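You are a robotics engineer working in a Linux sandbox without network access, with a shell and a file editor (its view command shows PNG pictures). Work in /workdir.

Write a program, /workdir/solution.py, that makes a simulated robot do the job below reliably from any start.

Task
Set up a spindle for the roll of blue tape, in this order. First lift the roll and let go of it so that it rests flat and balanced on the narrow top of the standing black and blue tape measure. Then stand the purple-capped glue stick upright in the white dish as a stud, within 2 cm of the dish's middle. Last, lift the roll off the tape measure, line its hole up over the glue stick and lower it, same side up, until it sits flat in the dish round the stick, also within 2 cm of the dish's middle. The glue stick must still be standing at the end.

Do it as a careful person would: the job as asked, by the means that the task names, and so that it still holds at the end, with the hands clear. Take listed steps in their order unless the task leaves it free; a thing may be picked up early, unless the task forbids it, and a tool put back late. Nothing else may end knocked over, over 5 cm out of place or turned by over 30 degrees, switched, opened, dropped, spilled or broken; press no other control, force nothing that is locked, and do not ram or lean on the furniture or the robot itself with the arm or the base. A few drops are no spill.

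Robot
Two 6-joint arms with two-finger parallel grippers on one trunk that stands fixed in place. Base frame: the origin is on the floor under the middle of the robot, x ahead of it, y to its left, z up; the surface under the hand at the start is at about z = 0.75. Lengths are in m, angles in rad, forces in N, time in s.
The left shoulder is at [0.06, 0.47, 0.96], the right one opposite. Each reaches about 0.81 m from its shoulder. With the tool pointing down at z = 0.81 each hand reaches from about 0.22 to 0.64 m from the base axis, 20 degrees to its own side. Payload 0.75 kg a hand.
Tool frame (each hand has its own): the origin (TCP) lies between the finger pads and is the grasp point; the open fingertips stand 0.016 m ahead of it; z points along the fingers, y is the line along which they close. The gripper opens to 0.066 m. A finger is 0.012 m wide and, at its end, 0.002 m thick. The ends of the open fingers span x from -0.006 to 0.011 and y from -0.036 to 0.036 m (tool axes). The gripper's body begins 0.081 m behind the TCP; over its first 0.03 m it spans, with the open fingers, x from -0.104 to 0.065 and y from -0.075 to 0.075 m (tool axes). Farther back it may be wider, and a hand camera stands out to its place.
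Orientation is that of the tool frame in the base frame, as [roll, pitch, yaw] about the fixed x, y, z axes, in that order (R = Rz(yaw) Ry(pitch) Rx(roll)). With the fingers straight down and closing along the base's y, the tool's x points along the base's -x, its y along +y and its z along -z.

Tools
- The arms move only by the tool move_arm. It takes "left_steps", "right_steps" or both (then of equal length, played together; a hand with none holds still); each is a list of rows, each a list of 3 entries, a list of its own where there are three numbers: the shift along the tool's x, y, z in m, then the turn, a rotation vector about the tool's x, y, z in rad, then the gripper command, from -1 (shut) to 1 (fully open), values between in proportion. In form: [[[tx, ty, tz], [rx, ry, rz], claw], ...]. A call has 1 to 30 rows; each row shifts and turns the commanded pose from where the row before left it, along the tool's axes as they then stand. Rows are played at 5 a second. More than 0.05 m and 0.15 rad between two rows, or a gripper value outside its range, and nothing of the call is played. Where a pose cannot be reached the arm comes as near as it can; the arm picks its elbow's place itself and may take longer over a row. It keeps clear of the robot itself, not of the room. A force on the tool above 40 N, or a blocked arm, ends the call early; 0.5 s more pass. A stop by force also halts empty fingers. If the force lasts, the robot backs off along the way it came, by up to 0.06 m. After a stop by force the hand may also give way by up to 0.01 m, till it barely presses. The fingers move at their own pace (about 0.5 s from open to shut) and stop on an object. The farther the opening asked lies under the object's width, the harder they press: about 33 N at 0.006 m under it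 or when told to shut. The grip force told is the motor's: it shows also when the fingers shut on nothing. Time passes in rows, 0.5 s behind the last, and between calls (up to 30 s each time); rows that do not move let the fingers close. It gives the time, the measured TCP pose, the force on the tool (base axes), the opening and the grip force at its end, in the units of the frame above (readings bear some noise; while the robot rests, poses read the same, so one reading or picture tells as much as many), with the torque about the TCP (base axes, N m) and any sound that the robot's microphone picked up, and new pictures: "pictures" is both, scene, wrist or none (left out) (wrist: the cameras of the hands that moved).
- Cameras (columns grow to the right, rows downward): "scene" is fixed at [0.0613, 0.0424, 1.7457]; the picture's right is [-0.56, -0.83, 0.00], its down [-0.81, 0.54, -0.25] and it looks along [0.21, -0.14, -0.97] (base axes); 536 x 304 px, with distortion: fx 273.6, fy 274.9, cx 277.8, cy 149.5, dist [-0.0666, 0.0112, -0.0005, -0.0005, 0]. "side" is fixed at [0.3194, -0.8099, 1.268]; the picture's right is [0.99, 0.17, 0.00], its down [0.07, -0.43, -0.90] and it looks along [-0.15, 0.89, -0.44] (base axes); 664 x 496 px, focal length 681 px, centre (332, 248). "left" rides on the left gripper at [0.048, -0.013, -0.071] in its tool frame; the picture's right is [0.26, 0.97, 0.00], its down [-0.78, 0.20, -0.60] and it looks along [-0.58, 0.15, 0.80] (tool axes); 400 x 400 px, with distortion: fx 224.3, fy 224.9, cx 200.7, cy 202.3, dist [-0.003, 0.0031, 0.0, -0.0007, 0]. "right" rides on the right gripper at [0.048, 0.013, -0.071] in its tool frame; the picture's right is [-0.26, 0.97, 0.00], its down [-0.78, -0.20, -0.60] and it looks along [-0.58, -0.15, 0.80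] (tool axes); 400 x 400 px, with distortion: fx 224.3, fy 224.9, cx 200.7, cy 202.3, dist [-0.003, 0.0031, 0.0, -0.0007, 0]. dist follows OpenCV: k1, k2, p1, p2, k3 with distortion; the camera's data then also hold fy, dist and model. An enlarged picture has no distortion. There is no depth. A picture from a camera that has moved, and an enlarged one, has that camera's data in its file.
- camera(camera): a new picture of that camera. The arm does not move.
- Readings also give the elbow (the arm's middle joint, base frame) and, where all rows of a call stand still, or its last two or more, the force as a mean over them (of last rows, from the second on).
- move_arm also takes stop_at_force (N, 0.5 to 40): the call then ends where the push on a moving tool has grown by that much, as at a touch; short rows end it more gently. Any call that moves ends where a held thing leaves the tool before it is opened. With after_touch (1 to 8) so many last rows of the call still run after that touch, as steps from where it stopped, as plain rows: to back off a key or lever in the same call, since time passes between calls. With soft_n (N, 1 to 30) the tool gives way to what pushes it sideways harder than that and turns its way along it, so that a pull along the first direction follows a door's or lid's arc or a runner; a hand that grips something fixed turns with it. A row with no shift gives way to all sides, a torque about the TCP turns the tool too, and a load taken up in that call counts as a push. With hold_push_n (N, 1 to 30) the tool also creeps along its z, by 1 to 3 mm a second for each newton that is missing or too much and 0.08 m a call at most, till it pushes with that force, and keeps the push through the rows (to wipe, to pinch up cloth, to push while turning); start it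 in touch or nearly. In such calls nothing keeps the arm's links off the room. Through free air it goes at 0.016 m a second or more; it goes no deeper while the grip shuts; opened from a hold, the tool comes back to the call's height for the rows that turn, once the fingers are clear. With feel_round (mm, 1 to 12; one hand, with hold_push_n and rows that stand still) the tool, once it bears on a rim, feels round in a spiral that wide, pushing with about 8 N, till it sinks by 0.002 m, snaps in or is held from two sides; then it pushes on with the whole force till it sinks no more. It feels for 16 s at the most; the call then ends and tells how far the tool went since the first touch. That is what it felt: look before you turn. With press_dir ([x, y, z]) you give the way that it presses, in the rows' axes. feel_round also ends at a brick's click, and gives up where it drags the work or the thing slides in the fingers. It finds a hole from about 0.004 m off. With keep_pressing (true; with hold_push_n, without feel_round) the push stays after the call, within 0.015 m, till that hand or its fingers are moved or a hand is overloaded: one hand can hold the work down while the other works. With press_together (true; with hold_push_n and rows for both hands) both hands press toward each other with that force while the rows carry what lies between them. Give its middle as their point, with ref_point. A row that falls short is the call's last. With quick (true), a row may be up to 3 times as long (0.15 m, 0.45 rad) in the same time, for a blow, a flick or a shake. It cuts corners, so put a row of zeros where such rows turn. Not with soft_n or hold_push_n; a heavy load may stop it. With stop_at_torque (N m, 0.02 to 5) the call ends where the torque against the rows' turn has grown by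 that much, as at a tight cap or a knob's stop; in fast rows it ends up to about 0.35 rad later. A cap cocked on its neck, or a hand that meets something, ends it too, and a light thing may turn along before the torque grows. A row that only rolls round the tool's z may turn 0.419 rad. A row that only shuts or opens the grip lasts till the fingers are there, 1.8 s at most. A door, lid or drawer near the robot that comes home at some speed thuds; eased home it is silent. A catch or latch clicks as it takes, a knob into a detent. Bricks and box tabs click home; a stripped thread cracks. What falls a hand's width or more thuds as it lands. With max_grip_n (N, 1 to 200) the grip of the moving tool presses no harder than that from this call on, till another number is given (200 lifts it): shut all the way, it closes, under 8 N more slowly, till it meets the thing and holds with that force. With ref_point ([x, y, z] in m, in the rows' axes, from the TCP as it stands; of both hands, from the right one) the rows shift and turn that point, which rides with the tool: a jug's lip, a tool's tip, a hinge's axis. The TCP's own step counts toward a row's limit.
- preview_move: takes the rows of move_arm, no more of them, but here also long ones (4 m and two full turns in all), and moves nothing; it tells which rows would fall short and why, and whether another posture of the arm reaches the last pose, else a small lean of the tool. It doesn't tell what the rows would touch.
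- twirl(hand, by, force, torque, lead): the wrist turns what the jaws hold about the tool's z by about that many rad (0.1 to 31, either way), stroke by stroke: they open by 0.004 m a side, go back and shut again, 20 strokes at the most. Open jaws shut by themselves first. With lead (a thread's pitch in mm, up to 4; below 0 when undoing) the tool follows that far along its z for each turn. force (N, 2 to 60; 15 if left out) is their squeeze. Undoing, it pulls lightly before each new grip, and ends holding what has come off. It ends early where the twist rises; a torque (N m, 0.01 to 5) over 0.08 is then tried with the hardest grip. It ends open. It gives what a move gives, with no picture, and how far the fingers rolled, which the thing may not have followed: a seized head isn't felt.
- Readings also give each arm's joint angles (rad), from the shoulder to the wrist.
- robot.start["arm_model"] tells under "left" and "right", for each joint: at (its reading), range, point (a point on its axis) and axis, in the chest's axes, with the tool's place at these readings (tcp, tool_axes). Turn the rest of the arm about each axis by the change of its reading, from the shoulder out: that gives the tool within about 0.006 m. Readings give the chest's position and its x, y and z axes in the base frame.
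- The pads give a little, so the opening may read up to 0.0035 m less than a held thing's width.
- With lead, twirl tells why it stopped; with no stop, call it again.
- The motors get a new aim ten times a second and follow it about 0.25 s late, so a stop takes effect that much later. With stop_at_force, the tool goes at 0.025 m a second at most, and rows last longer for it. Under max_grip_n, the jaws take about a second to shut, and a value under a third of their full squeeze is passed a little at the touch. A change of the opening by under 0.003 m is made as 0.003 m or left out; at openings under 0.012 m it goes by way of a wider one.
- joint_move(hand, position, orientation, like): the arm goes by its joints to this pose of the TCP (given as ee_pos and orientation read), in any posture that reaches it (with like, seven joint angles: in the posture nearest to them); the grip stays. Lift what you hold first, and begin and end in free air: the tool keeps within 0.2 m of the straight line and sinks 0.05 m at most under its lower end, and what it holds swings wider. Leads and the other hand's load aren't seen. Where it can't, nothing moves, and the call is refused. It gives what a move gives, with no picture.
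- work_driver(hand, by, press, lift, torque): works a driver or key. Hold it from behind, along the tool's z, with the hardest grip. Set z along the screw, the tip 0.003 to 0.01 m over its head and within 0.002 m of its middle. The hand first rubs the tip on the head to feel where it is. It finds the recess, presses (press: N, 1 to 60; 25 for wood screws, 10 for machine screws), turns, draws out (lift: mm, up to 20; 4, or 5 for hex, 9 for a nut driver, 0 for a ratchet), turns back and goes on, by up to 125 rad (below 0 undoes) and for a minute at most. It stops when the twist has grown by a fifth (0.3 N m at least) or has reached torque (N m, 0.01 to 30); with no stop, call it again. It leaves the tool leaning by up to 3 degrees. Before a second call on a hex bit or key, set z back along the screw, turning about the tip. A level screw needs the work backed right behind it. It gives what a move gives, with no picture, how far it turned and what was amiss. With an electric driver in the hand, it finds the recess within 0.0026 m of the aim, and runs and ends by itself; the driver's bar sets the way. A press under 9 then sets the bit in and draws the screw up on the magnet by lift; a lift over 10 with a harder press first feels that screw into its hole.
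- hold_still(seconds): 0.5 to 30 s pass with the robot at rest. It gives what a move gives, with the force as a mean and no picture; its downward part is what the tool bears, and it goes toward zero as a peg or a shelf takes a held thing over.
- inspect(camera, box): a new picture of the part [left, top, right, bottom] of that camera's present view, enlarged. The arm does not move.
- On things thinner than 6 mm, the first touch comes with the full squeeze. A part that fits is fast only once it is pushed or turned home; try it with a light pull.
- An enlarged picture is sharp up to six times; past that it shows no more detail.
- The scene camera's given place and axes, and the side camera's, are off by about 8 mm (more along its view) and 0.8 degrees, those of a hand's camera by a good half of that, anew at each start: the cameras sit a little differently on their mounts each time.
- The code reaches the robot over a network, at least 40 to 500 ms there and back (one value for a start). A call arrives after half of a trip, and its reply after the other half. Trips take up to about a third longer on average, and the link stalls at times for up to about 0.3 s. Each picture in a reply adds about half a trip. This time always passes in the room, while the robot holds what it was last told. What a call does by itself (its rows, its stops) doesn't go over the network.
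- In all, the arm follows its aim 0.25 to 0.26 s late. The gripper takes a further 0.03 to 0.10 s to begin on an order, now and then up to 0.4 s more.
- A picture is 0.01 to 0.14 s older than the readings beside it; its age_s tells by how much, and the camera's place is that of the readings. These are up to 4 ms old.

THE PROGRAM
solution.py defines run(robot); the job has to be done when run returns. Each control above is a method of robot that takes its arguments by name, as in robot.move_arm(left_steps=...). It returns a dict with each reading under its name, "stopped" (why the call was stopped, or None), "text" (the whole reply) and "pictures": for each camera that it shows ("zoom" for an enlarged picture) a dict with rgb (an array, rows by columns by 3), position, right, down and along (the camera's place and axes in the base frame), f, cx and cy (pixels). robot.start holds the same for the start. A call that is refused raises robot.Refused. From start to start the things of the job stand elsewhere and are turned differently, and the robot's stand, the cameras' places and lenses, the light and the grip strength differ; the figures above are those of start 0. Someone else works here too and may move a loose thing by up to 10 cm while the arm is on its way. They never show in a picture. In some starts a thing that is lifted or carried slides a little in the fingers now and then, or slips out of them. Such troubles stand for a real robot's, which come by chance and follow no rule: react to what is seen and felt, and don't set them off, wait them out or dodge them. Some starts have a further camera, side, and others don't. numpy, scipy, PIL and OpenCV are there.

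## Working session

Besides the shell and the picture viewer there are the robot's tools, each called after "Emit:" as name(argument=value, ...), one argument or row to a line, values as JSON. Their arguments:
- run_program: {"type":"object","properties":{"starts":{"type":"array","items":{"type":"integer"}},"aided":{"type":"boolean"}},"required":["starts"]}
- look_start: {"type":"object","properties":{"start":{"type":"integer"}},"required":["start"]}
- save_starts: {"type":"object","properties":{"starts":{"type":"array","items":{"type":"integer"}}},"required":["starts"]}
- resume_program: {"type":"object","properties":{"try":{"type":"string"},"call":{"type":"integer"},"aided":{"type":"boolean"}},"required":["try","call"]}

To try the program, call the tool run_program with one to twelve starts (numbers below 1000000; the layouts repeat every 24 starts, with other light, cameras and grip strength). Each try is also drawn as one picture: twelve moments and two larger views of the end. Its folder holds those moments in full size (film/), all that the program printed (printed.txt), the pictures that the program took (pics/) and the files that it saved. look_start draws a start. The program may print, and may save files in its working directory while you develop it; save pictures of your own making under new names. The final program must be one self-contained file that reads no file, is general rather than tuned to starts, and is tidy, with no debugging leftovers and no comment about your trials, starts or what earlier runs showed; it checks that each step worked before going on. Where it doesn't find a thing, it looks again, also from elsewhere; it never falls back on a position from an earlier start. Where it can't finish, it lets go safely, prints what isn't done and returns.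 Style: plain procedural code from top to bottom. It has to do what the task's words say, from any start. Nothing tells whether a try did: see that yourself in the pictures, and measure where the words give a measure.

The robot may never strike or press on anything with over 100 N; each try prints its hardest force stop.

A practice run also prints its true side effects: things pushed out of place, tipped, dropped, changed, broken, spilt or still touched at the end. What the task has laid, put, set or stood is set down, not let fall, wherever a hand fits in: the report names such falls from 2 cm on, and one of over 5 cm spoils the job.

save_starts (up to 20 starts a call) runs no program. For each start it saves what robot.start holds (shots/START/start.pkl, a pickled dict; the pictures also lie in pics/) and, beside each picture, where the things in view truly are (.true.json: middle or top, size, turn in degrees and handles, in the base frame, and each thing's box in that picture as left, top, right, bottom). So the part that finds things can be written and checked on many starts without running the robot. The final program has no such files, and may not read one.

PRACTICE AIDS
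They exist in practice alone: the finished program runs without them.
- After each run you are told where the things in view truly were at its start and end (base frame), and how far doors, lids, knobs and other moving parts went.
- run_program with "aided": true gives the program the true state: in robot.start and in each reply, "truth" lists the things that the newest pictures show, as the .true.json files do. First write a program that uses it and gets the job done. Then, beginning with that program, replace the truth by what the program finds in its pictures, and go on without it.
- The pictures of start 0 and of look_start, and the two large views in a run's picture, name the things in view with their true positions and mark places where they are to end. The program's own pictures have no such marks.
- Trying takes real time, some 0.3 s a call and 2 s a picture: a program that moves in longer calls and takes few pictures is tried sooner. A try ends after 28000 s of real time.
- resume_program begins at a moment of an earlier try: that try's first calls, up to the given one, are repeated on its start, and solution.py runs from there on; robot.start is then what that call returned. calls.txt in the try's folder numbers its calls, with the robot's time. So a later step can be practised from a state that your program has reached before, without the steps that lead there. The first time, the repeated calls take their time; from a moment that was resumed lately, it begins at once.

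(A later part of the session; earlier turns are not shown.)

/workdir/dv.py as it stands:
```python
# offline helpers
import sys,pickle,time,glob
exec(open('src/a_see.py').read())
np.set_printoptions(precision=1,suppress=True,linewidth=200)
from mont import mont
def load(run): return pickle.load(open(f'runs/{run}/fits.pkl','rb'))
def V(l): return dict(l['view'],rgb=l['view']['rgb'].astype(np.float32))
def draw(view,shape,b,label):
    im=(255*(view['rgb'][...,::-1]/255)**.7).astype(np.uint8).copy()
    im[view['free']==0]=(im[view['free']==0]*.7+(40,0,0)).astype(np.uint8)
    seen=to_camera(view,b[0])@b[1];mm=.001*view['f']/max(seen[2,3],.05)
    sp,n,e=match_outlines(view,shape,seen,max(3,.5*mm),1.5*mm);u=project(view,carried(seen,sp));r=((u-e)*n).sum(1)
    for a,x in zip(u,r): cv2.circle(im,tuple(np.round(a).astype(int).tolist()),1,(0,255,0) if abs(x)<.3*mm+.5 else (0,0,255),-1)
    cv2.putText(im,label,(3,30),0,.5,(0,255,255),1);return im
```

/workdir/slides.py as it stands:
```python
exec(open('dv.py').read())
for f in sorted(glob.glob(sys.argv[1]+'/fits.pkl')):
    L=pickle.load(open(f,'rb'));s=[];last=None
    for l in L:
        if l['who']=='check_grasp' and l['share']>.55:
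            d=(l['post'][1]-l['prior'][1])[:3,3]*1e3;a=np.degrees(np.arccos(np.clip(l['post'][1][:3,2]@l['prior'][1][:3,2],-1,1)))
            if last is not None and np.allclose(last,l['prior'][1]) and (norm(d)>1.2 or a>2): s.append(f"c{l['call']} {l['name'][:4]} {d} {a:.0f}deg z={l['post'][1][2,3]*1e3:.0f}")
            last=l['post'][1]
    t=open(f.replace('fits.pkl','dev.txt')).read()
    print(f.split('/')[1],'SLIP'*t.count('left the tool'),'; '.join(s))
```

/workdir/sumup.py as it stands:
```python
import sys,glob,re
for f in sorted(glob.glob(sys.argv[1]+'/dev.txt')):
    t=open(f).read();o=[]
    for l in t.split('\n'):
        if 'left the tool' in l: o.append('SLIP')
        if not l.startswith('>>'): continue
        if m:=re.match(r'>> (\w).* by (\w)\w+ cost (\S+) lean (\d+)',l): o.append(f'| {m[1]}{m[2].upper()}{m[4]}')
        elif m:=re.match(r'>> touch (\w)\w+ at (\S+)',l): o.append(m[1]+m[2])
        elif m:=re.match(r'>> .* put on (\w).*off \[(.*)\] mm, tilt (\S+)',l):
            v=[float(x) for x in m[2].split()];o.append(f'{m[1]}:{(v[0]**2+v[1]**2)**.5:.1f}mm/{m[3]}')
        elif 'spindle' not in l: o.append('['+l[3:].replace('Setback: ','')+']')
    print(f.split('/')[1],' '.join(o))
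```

Emit:
run_program(
  starts=[48,49,50,51,52,53,54,55,56,59,60,21],
  aided=true,
)

```text
start 48: the program ran to its end; ended at 516 s after 504 calls; force stops 0; side effects: none; picture: runs/023_start48/film.png
truly, at the start (base frame, m): insulating tape middle [0.335, 0.004, 0.759], turned -46.0 degrees; tape measure middle [0.316, 0.229, 0.783], turned -155.0 degrees; glue stick middle [0.28, -0.277, 0.798], turned 60.0 degrees; trinket dish middle [0.346, -0.149, 0.762], turned -112.0 degrees; spool of fishing line middle [0.365, -0.361, 0.76], turned -90.0 degrees; scale hook middle [0.531, -0.083, 0.757], turned to -0.1 degrees (shut -100.0, open 100.0); scale ring middle [0.557, -0.084, 0.764], turned to 15.1 degrees (shut -100.0, open 100.0); load stem middle [0.568, -0.084, 0.764], slid to -0.0 (shut -0.001, open 0.006); battery lid catch middle [0.586, -0.099, 0.778], turned to -0.0 degrees (shut 0.0, open 30.0); battery lid middle [0.6, -0.085, 0.778], turned to -0.0 degrees (shut 0.0, open 120.0); shad lure middle [0.634, 0.131, 0.757], turned -99.0 degrees; scale power button middle [0.648, -0.068, 0.78], slid to -0.0 (shut 0.0, open 0.002); scale zero button middle [0.648, -0.085, 0.78], slid to -0.0 (shut 0.0, open 0.002); small link pack middle [0.667, 0.065, 0.754], turned -77.0 degrees; scale unit button middle [0.648, -0.103, 0.78], slid to -0.0 (shut 0.0, open 0.002); fish scale middle [0.655, -0.085, 0.764], turned -91.0 degrees
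truly, at the end (base frame, m): insulating tape middle [0.343, -0.148, 0.767], turned -64.0 degrees; tape measure middle [0.316, 0.229, 0.783], turned -155.0 degrees; glue stick middle [0.343, -0.148, 0.806], turned 70.0 degrees; trinket dish middle [0.346, -0.149, 0.762], turned -112.0 degrees; spool of fishing line middle [0.365, -0.361, 0.76], turned -90.0 degrees; laptop charger middle [0.275, 0.74, 0.8], turned -90.0 degrees; charging cord middle [0.61, 0.465, 0.755]
truly, parts that move: scale hook turns from -100 (shut) to 100 (open) degrees: -0.1 at the start, -0.1 to -0.1 on the way, -0.1 at the end; scale ring turns from -100 (shut) to 100 (open) degrees: 15.1 at the start, 15.1 to 15.1 on the way, 15.1 at the end; load stem slides from -1 (shut) to 6 (open) mm: -0 at the start, -0 to -0 on the way, -0 at the end; battery lid catch turns from 0 (shut) to 30 (open) degrees: -0 at the start, -0 to -0 on the way, -0 at the end; battery lid turns from 0 (shut) to 120 (open) degrees: -0 at the start, -0 to -0 on the way, -0 at the end; scale power button slides from 0 (shut) to 2 (open) mm: -0 at the start, -0 to -0 on the way, -0 at the end; scale zero button slides from 0 (shut) to 2 (open) mm: -0 at the start, -0 to -0 on the way, -0 at the end; scale unit button slides from 0 (shut) to 2 (open) mm: -0 at the start, -0 to -0 on the way, -0 at the end
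Setback: the roll is not where it was.
Setback: the roll is not in the fingers.
The spindle is set up.
calls 504 fits 161 cpu 15

start 49: the program ran to its end; ended at 714 s after 650 calls; force stops 0; side effects: none; picture: runs/023_start49/film.png
truly, at the start (base frame, m): insulating tape middle [0.325, -0.122, 0.759], turned -164.0 degrees; tape measure middle [0.42, 0.124, 0.783], turned 1.0 degrees; glue stick middle [0.402, -0.278, 0.798], turned -79.0 degrees; trinket dish middle [0.461, -0.161, 0.762], turned -146.0 degrees; spool of fishing line middle [0.365, -0.478, 0.76], turned -90.0 degrees; scale hook middle [0.531, -0.033, 0.757], turned to -0.1 degrees (shut -100.0, open 100.0); battery lid catch middle [0.586, -0.049, 0.778], turned to -0.0 degrees (shut 0.0, open 30.0); battery lid middle [0.6, -0.034, 0.778], turned to -0.0 degrees (shut 0.0, open 120.0); scale unit button middle [0.648, -0.052, 0.78], slid to -0.0 (shut 0.0, open 0.002)
truly, at the end (base frame, m): insulating tape middle [0.46, -0.16, 0.767], turned 171.0 degrees; tape measure middle [0.42, 0.124, 0.783], turned 1.0 degrees; glue stick middle [0.46, -0.159, 0.806], turned -67.0 degrees; trinket dish middle [0.461, -0.161, 0.762], turned -146.0 degrees; spool of fishing line middle [0.365, -0.478, 0.76], turned -90.0 degrees; charging cord middle [0.61, 0.515, 0.755]
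truly, parts that move: scale hook turns from -100 (shut) to 100 (open) degrees: -0.1 at the start, -0.1 to -0.1 on the way, -0.1 at the end; battery lid catch turns from 0 (shut) to 30 (open) degrees: -0 at the start, -0 to -0 on the way, -0 at the end; battery lid turns from 0 (shut) to 120 (open) degrees: -0 at the start, -0 to -0 on the way, -0 at the end; scale unit button slides from 0 (shut) to 2 (open) mm: -0 at the start, -0 to -0 on the way, -0 at the end; scale zero button slides from 0 (shut) to 2 (open) mm: -0 at the start, -0 to -0 on the way, -0 at the end; scale power button slides from 0 (shut) to 2 (open) mm: -0 at the start, -0 to -0 on the way, -0 at the end; link pack lid turns from 0 (shut) to 170 (open) degrees: -0 at the start, -0 to -0 on the way, -0 at the end; link pack catch turns from 0 (shut) to 30 (open) degrees: -0 at the start, -0 to -0 on the way, -0 at the end
Setback: the tape measure is not where it was.
Setback: the tape measure is not where it was.
Setback: the tape measure is not where it was.
Setback: the tape measure is not where it was.
Setback: the tape measure is not where it was.
Setback: the roll is not in the fingers.
Setback: the roll is not in the fingers.
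The spindle is set up.
calls 650 fits 391 cpu 43

start 50: the program ran to its end; ended at 356 s after 408 calls; force stops 0; side effects: none; picture: runs/023_start50/film.png
truly, at the start (base frame, m): insulating tape middle [0.427, 0.001, 0.759], turned 150.0 degrees; tape measure middle [0.41, 0.286, 0.783], turned 142.0 degrees; glue stick middle [0.321, -0.338, 0.798], turned -123.0 degrees; trinket dish middle [0.321, -0.175, 0.762], turned 123.0 degrees; scale hook middle [0.531, 0.017, 0.757], turned to -0.1 degrees (shut -100.0, open 100.0); battery lid middle [0.6, 0.015, 0.778], turned to -0.0 degrees (shut 0.0, open 120.0); scale power button middle [0.649, 0.032, 0.78], slid to -0.0 (shut 0.0, open 0.002); scale zero button middle [0.648, 0.015, 0.78], slid to -0.0 (shut 0.0, open 0.002); scale unit button middle [0.648, -0.003, 0.78], slid to -0.0 (shut 0.0, open 0.002); treble hook middle [0.608, 0.196, 0.757], turned 175.0 degrees; fish scale middle [0.655, 0.015, 0.764], turned -91.0 degrees; treble hook middle [0.6, 0.246, 0.757], turned 170.0 degrees; spool of fishing line middle [0.365, -0.466, 0.76], turned -90.0 degrees; shad lure middle [0.634, 0.231, 0.757], turned -99.0 degrees; small link pack middle [0.667, 0.165, 0.754], turned -77.0 degrees; link pack lid middle [0.703, 0.171, 0.76], turned to -0.0 degrees (shut 0.0, open 170.0)
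truly, at the end (base frame, m): insulating tape middle [0.321, -0.174, 0.767], turned 113.0 degrees; tape measure middle [0.41, 0.286, 0.783], turned 142.0 degrees; glue stick middle [0.32, -0.174, 0.806], turned -104.0 degrees; trinket dish middle [0.321, -0.175, 0.762], turned 123.0 degrees; spool of fishing line middle [0.365, -0.466, 0.76], turned -90.0 degrees; laptop charger middle [0.275, 0.84, 0.8], turned -90.0 degrees; charging cord middle [0.61, 0.565, 0.755]
truly, parts that move: scale hook turns from -100 (shut) to 100 (open) degrees: -0.1 at the start, -0.1 to -0.1 on the way, -0.1 at the end; battery lid turns from 0 (shut) to 120 (open) degrees: -0 at the start, -0 to -0 on the way, -0 at the end; scale power button slides from 0 (shut) to 2 (open) mm: -0 at the start, -0 to -0 on the way, -0 at the end; scale zero button slides from 0 (shut) to 2 (open) mm: -0 at the start, -0 to -0 on the way, -0 at the end; scale unit button slides from 0 (shut) to 2 (open) mm: -0 at the start, -0 to -0 on the way, -0 at the end; link pack lid turns from 0 (shut) to 170 (open) degrees: -0 at the start, -0 to -0 on the way, -0 at the end; scale ring turns from -100 (shut) to 100 (open) degrees: 15.1 at the start, 15.1 to 15.1 on the way, 15.1 at the end; load stem slides from -1 (shut) to 6 (open) mm: -0 at the start, -0 to -0 on the way, -0 at the end
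The spindle is set up.
calls 408 fits 161 cpu 16

start 51: the program ran to its end; ended at 522 s after 445 calls; force stops 0; side effects: none; picture: runs/023_start51/film.png
truly, at the start (base frame, m): insulating tape middle [0.363, -0.04, 0.759], turned -160.0 degrees; tape measure middle [0.41, 0.144, 0.783], turned 14.0 degrees; glue stick middle [0.428, -0.423, 0.798], turned -95.0 degrees; trinket dish middle [0.384, -0.168, 0.762], turned 118.0 degrees; scale hook middle [0.531, 0.017, 0.757], turned to -0.1 degrees (shut -100.0, open 100.0); scale ring middle [0.557, 0.016, 0.764], turned to 15.1 degrees (shut -100.0, open 100.0); spool of fishing line middle [0.365, -0.512, 0.76], turned -90.0 degrees; battery lid middle [0.6, 0.016, 0.778], turned to -0.0 degrees (shut 0.0, open 120.0); scale zero button middle [0.648, 0.015, 0.78], slid to -0.0 (shut 0.0, open 0.002); scale unit button middle [0.648, -0.002, 0.78], slid to -0.0 (shut 0.0, open 0.002); scale power button middle [0.649, 0.033, 0.78], slid to -0.0 (shut 0.0, open 0.002); fish scale middle [0.655, 0.015, 0.764], turned -91.0 degrees; pliers middle [0.743, -0.502, 0.758], turned -82.0 degrees; shad lure middle [0.634, 0.231, 0.757], turned -99.0 degrees; small link pack middle [0.667, 0.166, 0.754], turned -77.0 degrees; mouse pad middle [0.709, -0.144, 0.751], turned -90.0 degrees
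truly, at the end (base frame, m): insulating tape middle [0.383, -0.167, 0.767], turned 171.0 degrees; tape measure middle [0.41, 0.143, 0.783], turned 14.0 degrees; glue stick middle [0.383, -0.167, 0.806], turned -62.0 degrees; trinket dish middle [0.384, -0.168, 0.762], turned 118.0 degrees; spool of fishing line middle [0.365, -0.512, 0.76], turned -90.0 degrees; charging cord middle [0.61, 0.565, 0.755]
truly, parts that move: scale hook turns from -100 (shut) to 100 (open) degrees: -0.1 at the start, -0.1 to -0.1 on the way, -0.1 at the end; scale ring turns from -100 (shut) to 100 (open) degrees: 15.1 at the start, 15.1 to 15.1 on the way, 15.1 at the end; battery lid turns from 0 (shut) to 120 (open) degrees: -0 at the start, -0 to -0 on the way, -0 at the end; scale zero button slides from 0 (shut) to 2 (open) mm: -0 at the start, -0 to -0 on the way, -0 at the end; scale unit button slides from 0 (shut) to 2 (open) mm: -0 at the start, -0 to -0 on the way, -0 at the end; scale power button slides from 0 (shut) to 2 (open) mm: -0 at the start, -0 to -0 on the way, -0 at the end; link pack lid turns from 0 (shut) to 170 (open) degrees: -0 at the start, -0 to -0 on the way, -0 at the end; load stem slides from -1 (shut) to 6 (open) mm: -0 at the start, -0 to -0 on the way, -0 at the end
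Setback: the roll is not where it was.
The spindle is set up.
calls 445 fits 153 cpu 14

start 52: the program ran to its end; ended at 311 s after 321 calls; force stops 0; side effects: none; picture: runs/023_start52/film.png
truly, at the start (base frame, m): insulating tape middle [0.301, -0.076, 0.759], turned -177.0 degrees; tape measure middle [0.284, 0.107, 0.783], turned 169.0 degrees; glue stick middle [0.426, -0.405, 0.798], turned 132.0 degrees; trinket dish middle [0.304, -0.401, 0.762], turned -80.0 degrees; scale hook middle [0.531, -0.083, 0.757], turned to -0.1 degrees (shut -100.0, open 100.0); spool of fishing line middle [0.365, -0.588, 0.76], turned -90.0 degrees; battery lid catch middle [0.586, -0.099, 0.778], turned to -0.0 degrees (shut 0.0, open 30.0); battery lid middle [0.6, -0.085, 0.778], turned to -0.0 degrees (shut 0.0, open 120.0); scale power button middle [0.648, -0.068, 0.78], slid to -0.0 (shut 0.0, open 0.002); scale zero button middle [0.648, -0.085, 0.78], slid to -0.0 (shut 0.0, open 0.002); scale unit button middle [0.648, -0.103, 0.78], slid to -0.0 (shut 0.0, open 0.002); treble hook middle [0.6, 0.146, 0.757], turned 170.0 degrees; fish scale middle [0.655, -0.085, 0.764], turned -91.0 degrees; shad lure middle [0.634, 0.131, 0.757], turned -99.0 degrees
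truly, at the end (base frame, m): insulating tape middle [0.302, -0.403, 0.767], turned -178.0 degrees; tape measure middle [0.284, 0.107, 0.783], turned 169.0 degrees; glue stick middle [0.302, -0.401, 0.806], turned 138.0 degrees; trinket dish middle [0.304, -0.401, 0.762], turned -80.0 degrees; spool of fishing line middle [0.365, -0.588, 0.76], turned -90.0 degrees; laptop charger middle [0.275, 0.74, 0.8], turned -90.0 degrees; charging cord middle [0.61, 0.465, 0.755]
truly, parts that move: scale hook turns from -100 (shut) to 100 (open) degrees: -0.1 at the start, -0.1 to -0.1 on the way, -0.1 at the end; battery lid catch turns from 0 (shut) to 30 (open) degrees: -0 at the start, -0 to -0 on the way, -0 at the end; battery lid turns from 0 (shut) to 120 (open) degrees: -0 at the start, -0 to -0 on the way, -0 at the end; scale power button slides from 0 (shut) to 2 (open) mm: -0 at the start, -0 to -0 on the way, -0 at the end; scale zero button slides from 0 (shut) to 2 (open) mm: -0 at the start, -0 to -0 on the way, -0 at the end; scale unit button slides from 0 (shut) to 2 (open) mm: -0 at the start, -0 to -0 on the way, -0 at the end; scale ring turns from -100 (shut) to 100 (open) degrees: 15.1 at the start, 15.1 to 15.1 on the way, 15.1 at the end; load stem slides from -1 (shut) to 6 (open) mm: -0 at the start, -0 to -0 on the way, -0 at the end
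The spindle is set up.
calls 321 fits 135 cpu 12

start 53: the program ran to its end; ended at 369 s after 347 calls; force stops 0; side effects: none; picture: runs/023_start53/film.png
truly, at the start (base frame, m): insulating tape middle [0.269, 0.173, 0.759], turned 25.0 degrees; tape measure middle [0.438, 0.336, 0.783], turned -135.0 degrees; glue stick middle [0.253, -0.149, 0.798], turned -53.0 degrees; trinket dish middle [0.458, 0.089, 0.762], turned 63.0 degrees; scale hook middle [0.531, 0.017, 0.757], turned to -0.1 degrees (shut -100.0, open 100.0); scale ring middle [0.557, 0.016, 0.764], turned to 15.1 degrees (shut -100.0, open 100.0); load stem middle [0.568, 0.016, 0.764], slid to -0.0 (shut -0.001, open 0.006); battery lid middle [0.6, 0.015, 0.778], turned to -0.0 degrees (shut 0.0, open 120.0); treble hook middle [0.6, 0.246, 0.757], turned 170.0 degrees; treble hook middle [0.608, 0.196, 0.757], turned 175.0 degrees; shad lure middle [0.634, 0.231, 0.757], turned -99.0 degrees; scale unit button middle [0.648, -0.003, 0.78], slid to -0.0 (shut 0.0, open 0.002); lamp shade middle [0.764, 0.499, 0.999], turned to -0.0 degrees (shut -35.0, open 50.0); scale zero button middle [0.648, 0.015, 0.78], slid to -0.0 (shut 0.0, open 0.002); scale power button middle [0.649, 0.032, 0.78], slid to -0.0 (shut 0.0, open 0.002); spool of fishing line middle [0.365, -0.322, 0.76], turned -90.0 degrees
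truly, at the end (base frame, m): insulating tape middle [0.457, 0.09, 0.767], turned 25.0 degrees; tape measure middle [0.437, 0.336, 0.783], turned -135.0 degrees; glue stick middle [0.458, 0.089, 0.806], turned -18.0 degrees; trinket dish middle [0.458, 0.089, 0.762], turned 63.0 degrees; spool of fishing line middle [0.365, -0.322, 0.76], turned -90.0 degrees; laptop charger middle [0.275, 0.84, 0.8], turned -90.0 degrees; charging cord middle [0.61, 0.565, 0.755]
truly, parts that move: scale hook turns from -100 (shut) to 100 (open) degrees: -0.1 at the start, -0.1 to -0.1 on the way, -0.1 at the end; scale ring turns from -100 (shut) to 100 (open) degrees: 15.1 at the start, 15.1 to 15.1 on the way, 15.1 at the end; load stem slides from -1 (shut) to 6 (open) mm: -0 at the start, -0 to -0 on the way, -0 at the end; battery lid turns from 0 (shut) to 120 (open) degrees: -0 at the start, -0 to -0 on the way, -0 at the end; scale unit button slides from 0 (shut) to 2 (open) mm: -0 at the start, -0 to -0 on the way, -0 at the end; lamp shade turns from -35 (shut) to 50 (open) degrees: -0 at the start, -0 to -0 on the way, -0 at the end; scale zero button slides from 0 (shut) to 2 (open) mm: -0 at the start, -0 to -0 on the way, -0 at the end; scale power button slides from 0 (shut) to 2 (open) mm: -0 at the start, -0 to -0 on the way, -0 at the end
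Setback: the roll is not where it was.
The spindle is set up.
calls 347 fits 131 cpu 12

start 54: the program ran to its end; ended at 344 s after 308 calls; force stops 0; side effects: none; picture: runs/023_start54/film.png
truly, at the start (base frame, m): insulating tape middle [0.322, 0.044, 0.759], turned 57.0 degrees; tape measure middle [0.393, 0.168, 0.783], turned 41.0 degrees; glue stick middle [0.432, -0.271, 0.798], turned 153.0 degrees; trinket dish middle [0.45, 0.013, 0.762], turned -82.0 degrees; spool of fishing line middle [0.462, -0.41, 0.76], turned -90.0 degrees; scale hook middle [0.531, -0.033, 0.757], turned to -0.1 degrees (shut -100.0, open 100.0); scale ring middle [0.557, -0.034, 0.764], turned to 15.1 degrees (shut -100.0, open 100.0); battery lid middle [0.6, -0.035, 0.778], turned to -0.0 degrees (shut 0.0, open 120.0); scale unit button middle [0.648, -0.053, 0.78], slid to -0.0 (shut 0.0, open 0.002); scale zero button middle [0.648, -0.035, 0.78], slid to -0.0 (shut 0.0, open 0.002); scale power button middle [0.648, -0.018, 0.78], slid to -0.0 (shut 0.0, open 0.002); fish scale middle [0.655, -0.035, 0.764], turned -91.0 degrees; mouse pad middle [0.709, -0.195, 0.751], turned -91.0 degrees; computer mouse middle [0.728, -0.173, 0.771], turned -80.0 degrees
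truly, at the end (base frame, m): insulating tape middle [0.45, 0.016, 0.767], turned 58.0 degrees; tape measure middle [0.393, 0.168, 0.783], turned 41.0 degrees; glue stick middle [0.452, 0.017, 0.806], turned -180.0 degrees; trinket dish middle [0.45, 0.013, 0.762], turned -82.0 degrees; spool of fishing line middle [0.462, -0.41, 0.76], turned -90.0 degrees; charging cord middle [0.61, 0.515, 0.755]
truly, parts that move: scale hook turns from -100 (shut) to 100 (open) degrees: -0.1 at the start, -0.1 to -0.1 on the way, -0.1 at the end; scale ring turns from -100 (shut) to 100 (open) degrees: 15.1 at the start, 15.1 to 15.1 on the way, 15.1 at the end; battery lid turns from 0 (shut) to 120 (open) degrees: -0 at the start, -0 to -0 on the way, -0 at the end; scale unit button slides from 0 (shut) to 2 (open) mm: -0 at the start, -0 to -0 on the way, -0 at the end; scale zero button slides from 0 (shut) to 2 (open) mm: -0 at the start, -0 to -0 on the way, -0 at the end; scale power button slides from 0 (shut) to 2 (open) mm: -0 at the start, -0 to -0 on the way, -0 at the end; link pack lid turns from 0 (shut) to 170 (open) degrees: -0 at the start, -0 to -0 on the way, -0 at the end; battery lid catch turns from 0 (shut) to 30 (open) degrees: -0 at the start, -0 to -0 on the way, -0 at the end
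The spindle is set up.
calls 308 fits 110 cpu 10

start 55: the program ran to its end; ended at 476 s after 414 calls; force stops 0; side effects: none; picture: runs/023_start55/film.png
truly, at the start (base frame, m): insulating tape middle [0.383, 0.086, 0.759], turned -173.0 degrees; tape measure middle [0.461, 0.07, 0.783], turned 89.0 degrees; glue stick middle [0.342, -0.377, 0.798], turned 18.0 degrees; trinket dish middle [0.382, -0.187, 0.762], turned 12.0 degrees; spool of fishing line middle [0.365, -0.447, 0.76], turned -90.0 degrees; scale hook middle [0.531, -0.033, 0.757], turned to -0.1 degrees (shut -100.0, open 100.0); battery lid middle [0.6, -0.035, 0.778], turned to -0.0 degrees (shut 0.0, open 120.0); treble hook middle [0.608, 0.146, 0.757], turned 175.0 degrees; treble hook middle [0.6, 0.196, 0.757], turned 170.0 degrees; scale power button middle [0.648, -0.018, 0.78], slid to -0.0 (shut 0.0, open 0.002); scale zero button middle [0.648, -0.035, 0.78], slid to -0.0 (shut 0.0, open 0.002); scale unit button middle [0.648, -0.053, 0.78], slid to -0.0 (shut 0.0, open 0.002); shad lure middle [0.634, 0.181, 0.757], turned -99.0 degrees; fish scale middle [0.655, -0.035, 0.764], turned -91.0 degrees; small link pack middle [0.667, 0.115, 0.754], turned -77.0 degrees; link pack lid middle [0.703, 0.121, 0.76], turned to -0.0 degrees (shut 0.0, open 170.0)
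truly, at the end (base frame, m): insulating tape middle [0.383, -0.185, 0.767], turned 117.0 degrees; tape measure middle [0.462, 0.07, 0.783], turned 89.0 degrees; glue stick middle [0.381, -0.186, 0.806], turned 45.0 degrees; trinket dish middle [0.382, -0.187, 0.762], turned 12.0 degrees; spool of fishing line middle [0.365, -0.447, 0.76], turned -90.0 degrees; laptop charger middle [0.275, 0.79, 0.8], turned -90.0 degrees; charging cord middle [0.61, 0.515, 0.755]
truly, parts that move: scale hook turns from -100 (shut) to 100 (open) degrees: -0.1 at the start, -0.1 to -0.1 on the way, -0.1 at the end; battery lid turns from 0 (shut) to 120 (open) degrees: -0 at the start, -0 to -0 on the way, -0 at the end; scale power button slides from 0 (shut) to 2 (open) mm: -0 at the start, -0 to -0 on the way, -0 at the end; scale zero button slides from 0 (shut) to 2 (open) mm: -0 at the start, -0 to -0 on the way, -0 at the end; scale unit button slides from 0 (shut) to 2 (open) mm: -0 at the start, -0 to -0 on the way, -0 at the end; link pack lid turns from 0 (shut) to 170 (open) degrees: -0 at the start, -0 to -0 on the way, -0 at the end; battery lid catch turns from 0 (shut) to 30 (open) degrees: -0 at the start, -0 to -0 on the way, -0 at the end; scale ring turns from -100 (shut) to 100 (open) degrees: 15.1 at the start, 15.1 to 15.1 on the way, 15.1 at the end
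The spindle is set up.
calls 414 fits 141 cpu 13

start 56: the program ran to its end; ended at 393 s after 427 calls; force stops 0; side effects: none; picture: runs/023_start56/film.png
truly, at the start (base frame, m): insulating tape middle [0.399, 0.038, 0.759], turned -140.0 degrees; tape measure middle [0.42, 0.192, 0.783], turned -12.0 degrees; glue stick middle [0.297, -0.181, 0.798], turned -98.0 degrees; trinket dish middle [0.45, -0.107, 0.762], turned -76.0 degrees; treble hook middle [0.6, 0.146, 0.757], turned 170.0 degrees; treble hook middle [0.608, 0.096, 0.757], turned 175.0 degrees; shad lure middle [0.634, 0.131, 0.757], turned -99.0 degrees; scale hook middle [0.531, -0.083, 0.757], turned to -0.1 degrees (shut -100.0, open 100.0); scale ring middle [0.557, -0.084, 0.764], turned to 15.1 degrees (shut -100.0, open 100.0); load stem middle [0.568, -0.084, 0.764], slid to -0.0 (shut -0.001, open 0.006); battery lid middle [0.6, -0.085, 0.778], turned to -0.0 degrees (shut 0.0, open 120.0); small link pack middle [0.667, 0.065, 0.754], turned -77.0 degrees; scale power button middle [0.648, -0.068, 0.78], slid to -0.0 (shut 0.0, open 0.002); link pack lid middle [0.703, 0.071, 0.76], turned to -0.0 degrees (shut 0.0, open 170.0); scale zero button middle [0.648, -0.085, 0.78], slid to -0.0 (shut 0.0, open 0.002); spool of fishing line middle [0.365, -0.428, 0.76], turned -90.0 degrees
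truly, at the end (base frame, m): insulating tape middle [0.449, -0.106, 0.767], turned 180.0 degrees; tape measure middle [0.42, 0.191, 0.783], turned -12.0 degrees; glue stick middle [0.45, -0.106, 0.806], turned -105.0 degrees; trinket dish middle [0.45, -0.107, 0.762], turned -76.0 degrees; spool of fishing line middle [0.365, -0.428, 0.76], turned -90.0 degrees; laptop charger middle [0.275, 0.74, 0.8], turned -90.0 degrees; charging cord middle [0.61, 0.465, 0.755]
truly, parts that move: scale hook turns from -100 (shut) to 100 (open) degrees: -0.1 at the start, -0.1 to -0.1 on the way, -0.1 at the end; scale ring turns from -100 (shut) to 100 (open) degrees: 15.1 at the start, 15.1 to 15.1 on the way, 15.1 at the end; load stem slides from -1 (shut) to 6 (open) mm: -0 at the start, -0 to -0 on the way, -0 at the end; battery lid turns from 0 (shut) to 120 (open) degrees: -0 at the start, -0 to -0 on the way, -0 at the end; scale power button slides from 0 (shut) to 2 (open) mm: -0 at the start, -0 to -0 on the way, -0 at the end; link pack lid turns from 0 (shut) to 170 (open) degrees: -0 at the start, -0 to -0 on the way, -0 at the end; scale zero button slides from 0 (shut) to 2 (open) mm: -0 at the start, -0 to -0 on the way, -0 at the end; scale unit button slides from 0 (shut) to 2 (open) mm: -0 at the start, -0 to -0 on the way, -0 at the end
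The spindle is set up.
calls 427 fits 155 cpu 15

start 59: the program ran to its end; ended at 355 s after 302 calls; force stops 0; side effects: none; picture: runs/023_start59/film.png
truly, at the start (base frame, m): insulating tape middle [0.334, 0.011, 0.759], turned -31.0 degrees; tape measure middle [0.371, 0.112, 0.783], turned -166.0 degrees; glue stick middle [0.453, -0.335, 0.798], turned 66.0 degrees; trinket dish middle [0.359, -0.229, 0.762], turned 121.0 degrees; scale hook middle [0.581, -0.033, 0.757], turned to -0.1 degrees (shut -100.0, open 100.0); spool of fishing line middle [0.415, -0.595, 0.76], turned -90.0 degrees; battery lid middle [0.65, -0.034, 0.778], turned to -0.0 degrees (shut 0.0, open 120.0); scale power button middle [0.699, -0.017, 0.78], slid to -0.0 (shut 0.0, open 0.002); scale zero button middle [0.698, -0.035, 0.78], slid to -0.0 (shut 0.0, open 0.002); scale unit button middle [0.698, -0.052, 0.78], slid to -0.0 (shut 0.0, open 0.002); shad lure middle [0.684, 0.181, 0.757], turned -99.0 degrees; fish scale middle [0.705, -0.035, 0.764], turned -91.0 degrees
truly, at the end (base frame, m): insulating tape middle [0.334, 0.011, 0.759], turned -31.0 degrees; tape measure middle [0.371, 0.112, 0.783], turned -166.0 degrees; glue stick middle [0.453, -0.335, 0.798], turned 66.0 degrees; trinket dish middle [0.359, -0.229, 0.762], turned 121.0 degrees; spool of fishing line middle [0.415, -0.595, 0.76], turned -90.0 degrees; charging cord middle [0.66, 0.515, 0.755]
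truly, parts that move: scale hook turns from -100 (shut) to 100 (open) degrees: -0.1 at the start, -0.1 to -0.1 on the way, -0.1 at the end; battery lid turns from 0 (shut) to 120 (open) degrees: -0 at the start, -0 to -0 on the way, -0 at the end; scale power button slides from 0 (shut) to 2 (open) mm: -0 at the start, -0 to -0 on the way, -0 at the end; scale zero button slides from 0 (shut) to 2 (open) mm: -0 at the start, -0 to -0 on the way, -0 at the end; scale unit button slides from 0 (shut) to 2 (open) mm: -0 at the start, -0 to -0 on the way, -0 at the end; scale ring turns from -100 (shut) to 100 (open) degrees: 15.1 at the start, 15.1 to 15.1 on the way, 15.1 at the end
Setback: the left fingertips cannot be made out.
Setback: the left fingertips cannot be made out.
Setback: the left fingertips cannot be made out.
Setback: the left fingertips cannot be made out.
Setback: the left fingertips cannot be made out.
Setback: the left fingertips cannot be made out.
Setback: the left fingertips cannot be made out.
Setback: the left fingertips cannot be made out.
Setback: the left fingertips cannot be made out.
Setback: the left fingertips cannot be made out.
Setback: the left fingertips cannot be made out.
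Setback: the left fingertips cannot be made out.
Not done: putting the roll on the tape measure.
Not done: putting the glue stick on the dish.
Not done: putting the roll on the glue stick.
calls 302 fits 96 cpu 6

start 60: the program ran to its end; ended at 512 s after 510 calls; force stops 0; side effects: none; picture: runs/023_start60/film.png
truly, at the start (base frame, m): insulating tape middle [0.435, -0.182, 0.759], turned 16.0 degrees; tape measure middle [0.449, 0.126, 0.783], turned -108.0 degrees; glue stick middle [0.4, -0.43, 0.798], turned 154.0 degrees; trinket dish middle [0.455, -0.299, 0.762], turned -176.0 degrees; scale hook middle [0.581, -0.033, 0.757], turned to -0.1 degrees (shut -100.0, open 100.0); spool of fishing line middle [0.415, -0.569, 0.76], turned -90.0 degrees; scale ring middle [0.607, -0.034, 0.764], turned to 15.1 degrees (shut -100.0, open 100.0); battery lid middle [0.65, -0.035, 0.778], turned to -0.0 degrees (shut 0.0, open 120.0); scale zero button middle [0.698, -0.035, 0.78], slid to -0.0 (shut 0.0, open 0.002); scale power button middle [0.698, -0.018, 0.78], slid to -0.0 (shut 0.0, open 0.002); scale unit button middle [0.698, -0.053, 0.78], slid to -0.0 (shut 0.0, open 0.002)
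truly, at the end (base frame, m): insulating tape middle [0.455, -0.295, 0.767], turned -16.0 degrees; tape measure middle [0.448, 0.126, 0.783], turned -107.0 degrees; glue stick middle [0.456, -0.298, 0.806], turned 170.0 degrees; trinket dish middle [0.455, -0.299, 0.762], turned -176.0 degrees; spool of fishing line middle [0.415, -0.569, 0.76], turned -90.0 degrees; laptop charger middle [0.325, 0.79, 0.8], turned -90.0 degrees
truly, parts that move: scale hook turns from -100 (shut) to 100 (open) degrees: -0.1 at the start, -0.1 to -0.1 on the way, -0.1 at the end; scale ring turns from -100 (shut) to 100 (open) degrees: 15.1 at the start, 15.1 to 15.1 on the way, 15.1 at the end; battery lid turns from 0 (shut) to 120 (open) degrees: -0 at the start, -0 to -0 on the way, -0 at the end; scale zero button slides from 0 (shut) to 2 (open) mm: -0 at the start, -0 to -0 on the way, -0 at the end; scale power button slides from 0 (shut) to 2 (open) mm: -0 at the start, -0 to -0 on the way, -0 at the end; scale unit button slides from 0 (shut) to 2 (open) mm: -0 at the start, -0 to -0 on the way, -0 at the end; battery lid catch turns from 0 (shut) to 30 (open) degrees: -0 at the start, -0 to -0 on the way, -0 at the end; load stem slides from -1 (shut) to 6 (open) mm: -0 at the start, -0 to -0 on the way, -0 at the end
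The spindle is set up.
calls 510 fits 151 cpu 15

start 21: the program ran to its end; ended at 384 s after 417 calls; force stops 0; side effects: none; picture: runs/023_start21/film.png
truly, at the start (base frame, m): insulating tape middle [0.492, -0.021, 0.759], turned 18.0 degrees; tape measure middle [0.36, 0.113, 0.783], turned 176.0 degrees; glue stick middle [0.483, -0.317, 0.798], turned 92.0 degrees; trinket dish middle [0.371, -0.149, 0.762], turned -175.0 degrees; spool of fishing line middle [0.415, -0.47, 0.76], turned -90.0 degrees; scale hook middle [0.581, -0.033, 0.757], turned to -0.1 degrees (shut -100.0, open 100.0); scale ring middle [0.607, -0.034, 0.764], turned to 15.1 degrees (shut -100.0, open 100.0); load stem middle [0.618, -0.034, 0.764], slid to -0.0 (shut -0.001, open 0.006)
truly, at the end (base frame, m): insulating tape middle [0.369, -0.149, 0.767], turned 1.0 degrees; tape measure middle [0.36, 0.113, 0.783], turned 176.0 degrees; glue stick middle [0.37, -0.15, 0.806], turned 118.0 degrees; trinket dish middle [0.371, -0.149, 0.762], turned -175.0 degrees; spool of fishing line middle [0.415, -0.47, 0.76], turned -90.0 degrees
truly, parts that move: scale hook turns from -100 (shut) to 100 (open) degrees: -0.1 at the start, -0.1 to -0.1 on the way, -0.1 at the end; scale ring turns from -100 (shut) to 100 (open) degrees: 15.1 at the start, 15.1 to 15.1 on the way, 15.1 at the end; load stem slides from -1 (shut) to 6 (open) mm: -0 at the start, -0 to -0 on the way, -0 at the end; battery lid turns from 0 (shut) to 120 (open) degrees: -0 at the start, -0 to -0 on the way, -0 at the end; scale power button slides from 0 (shut) to 2 (open) mm: -0 at the start, -0 to -0 on the way, -0 at the end; scale zero button slides from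 0 (shut) to 2 (open) mm: -0 at the start, -0 to -0 on the way, -0 at the end; scale unit button slides from 0 (shut) to 2 (open) mm: -0 at the start, -0 to -0 on the way, -0 at the end; link pack lid turns from 0 (shut) to 170 (open) degrees: -0 at the start, -0 to -0 on the way, -0 at the end
The spindle is set up.
calls 417 fits 144 cpu 13
```

```bash
cd /workdir && python3 sumup.py 'runs/023*'; python3 slides.py 'runs/02[23]*' | cut -c1-250
```

```text
023_start21 | rL25 F1.1 t:2.0mm/2.2 | gR0 F1.0 d:2.1mm/1.1 | rL10 T-0.0 N:0.6mm/1.0 | rR0 F6.0 g:0.7mm/0.2
023_start48 | rL10 [the roll is not where it was.] | rL0 F0.4 t:1.5mm/2.2 | gR0 F1.1 d:2.7mm/1.3 | rL5 T-0.9 N:1.2mm/0.7 | rR0 SLIP [the roll is not in the fingers.] | rR0 F4.7 g:0.5mm/0.7
023_start49 | rL25 [the tape measure is not where it was.] [the tape measure is not where it was.] [the tape measure is not where it was.] [the tape measure is not where it was.] [the tape measure is not where it was.] SLIP [the roll is not in the fingers.] | rL0 SLIP [the roll is not in the fingers.] | rL0 F0.7 t:0.4mm/1.4 | gR0 F1.5 d:1.6mm/2.0 | rL5 T-0.0 N:1.0mm/0.9 | rR0 F4.6 g:0.7mm/0.1
023_start50 | rL25 F0.9 t:0.8mm/2.4 | gR0 F0.8 d:1.7mm/0.7 | rL5 T-1.8 N:0.9mm/0.5 | rR0 F6.6 g:0.5mm/0.5
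023_start51 | rL25 [the roll is not where it was.] | rL15 F1.1 t:1.3mm/1.0 | gR0 F1.1 d:1.4mm/0.1 | rL5 T-0.8 N:2.1mm/0.2 | rR0 F8.1 g:0.4mm/0.2
023_start52 | rL20 F1.0 t:6.5mm/5.1 | gR0 F1.6 d:1.5mm/0.3 | rR25 F7.1 g:4.0mm/1.6
023_start53 | rL0 [the roll is not where it was.] | rL0 F-0.3 t:0.6mm/1.0 | gL25 F1.3 d:1.2mm/1.1 | rL5 F5.1 g:1.8mm/0.7
023_start54 | rL0 F-0.2 t:0.5mm/0.4 | gR25 F0.7 d:2.6mm/1.6 | rL20 F5.3 g:2.6mm/0.4
023_start55 | rL15 F-0.0 t:1.3mm/2.0 | gR0 F1.3 d:1.4mm/1.7 | rL10 T1.3 N:0.8mm/0.6 | rR0 F6.1 g:1.2mm/0.2
023_start56 | rL5 F0.6 t:0.4mm/1.0 | gR10 F1.7 d:2.2mm/0.9 | rL5 T-0.2 N:2.7mm/0.3 | rR5 F6.9 g:1.6mm/0.3
023_start59 [the left fingertips cannot be made out.] [the left fingertips cannot be made out.] [the left fingertips cannot be made out.] [the left fingertips cannot be made out.] [the left fingertips cannot be made out.] [the left fingertips cannot be made out.] [the left fingertips cannot be made out.] [the left fingertips cannot be made out.] [the left fingertips cannot be made out.] [the left fingertips cannot be made out.] [the left fingertips cannot be made out.] [the left fingertips cannot be made out.] [Not done: putting the roll on the tape measure.] [Not done: putting the glue stick on the dish.] [Not done: putting the roll on the glue stick.]
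023_start60 | rR5 T0.3 N:2.9mm/0.6 | rL5 F0.0 t:0.8mm/0.3 | gR0 F0.9 d:0.6mm/0.4 | rL5 T-0.2 N:1.5mm/0.5 | rR10 F6.2 g:2.4mm/0.1
022_start14  
022_start16  
022_start17  
022_start18  
022_start19  
022_start20  c166 glue [ 2.4 -0.   3. ] 2deg z=14; c169 glue [ 0.4 -0.   1.5] 1deg z=15; c268 roll [-0.7 -0.   2.7] 1deg z=13
022_start21  c64 roll [3.2 0.1 3.9] 0deg z=13; c353 glue [-0.3 -0.1  2. ] 1deg z=11; c452 glue [-0.7  0.   5.2] 3deg z=13; c454 glue [-0.1  0.   2.8] 0deg z=16; c759 glue [-0.4 -0.1  3.8] 2deg z=13; c771 glue [-0.  -0.   1.2] 0deg z=14; c790 glue [-0
022_start23  
023_start21  c65 roll [ 3.3 -0.3  6.5] 1deg z=16; c355 roll [-1.3 -0.1  0.2] 0deg z=10
023_start48 SLIP c104 roll [ 0.3 -0.   5.3] 1deg z=15; c211 glue [ 0.5 -0.1  0.6] 3deg z=10
023_start49 SLIPSLIP c162 roll [3.1 0.2 4. ] 1deg z=14; c176 roll [1.2 0.  3.5] 2deg z=18; c491 roll [0.3 0.1 7.8] 2deg z=17
023_start50  
023_start51  
023_start52  
023_start53  c208 glue [0.5 0.1 0.7] 3deg z=11
023_start54  c150 glue [2.3 0.2 3.3] 1deg z=13; c164 glue [1.3 0.1 2.1] 1deg z=15
023_start55  
023_start56  c63 roll [ 0.7 -0.1  7.5] 0deg z=17
023_start59  
023_start60  
```

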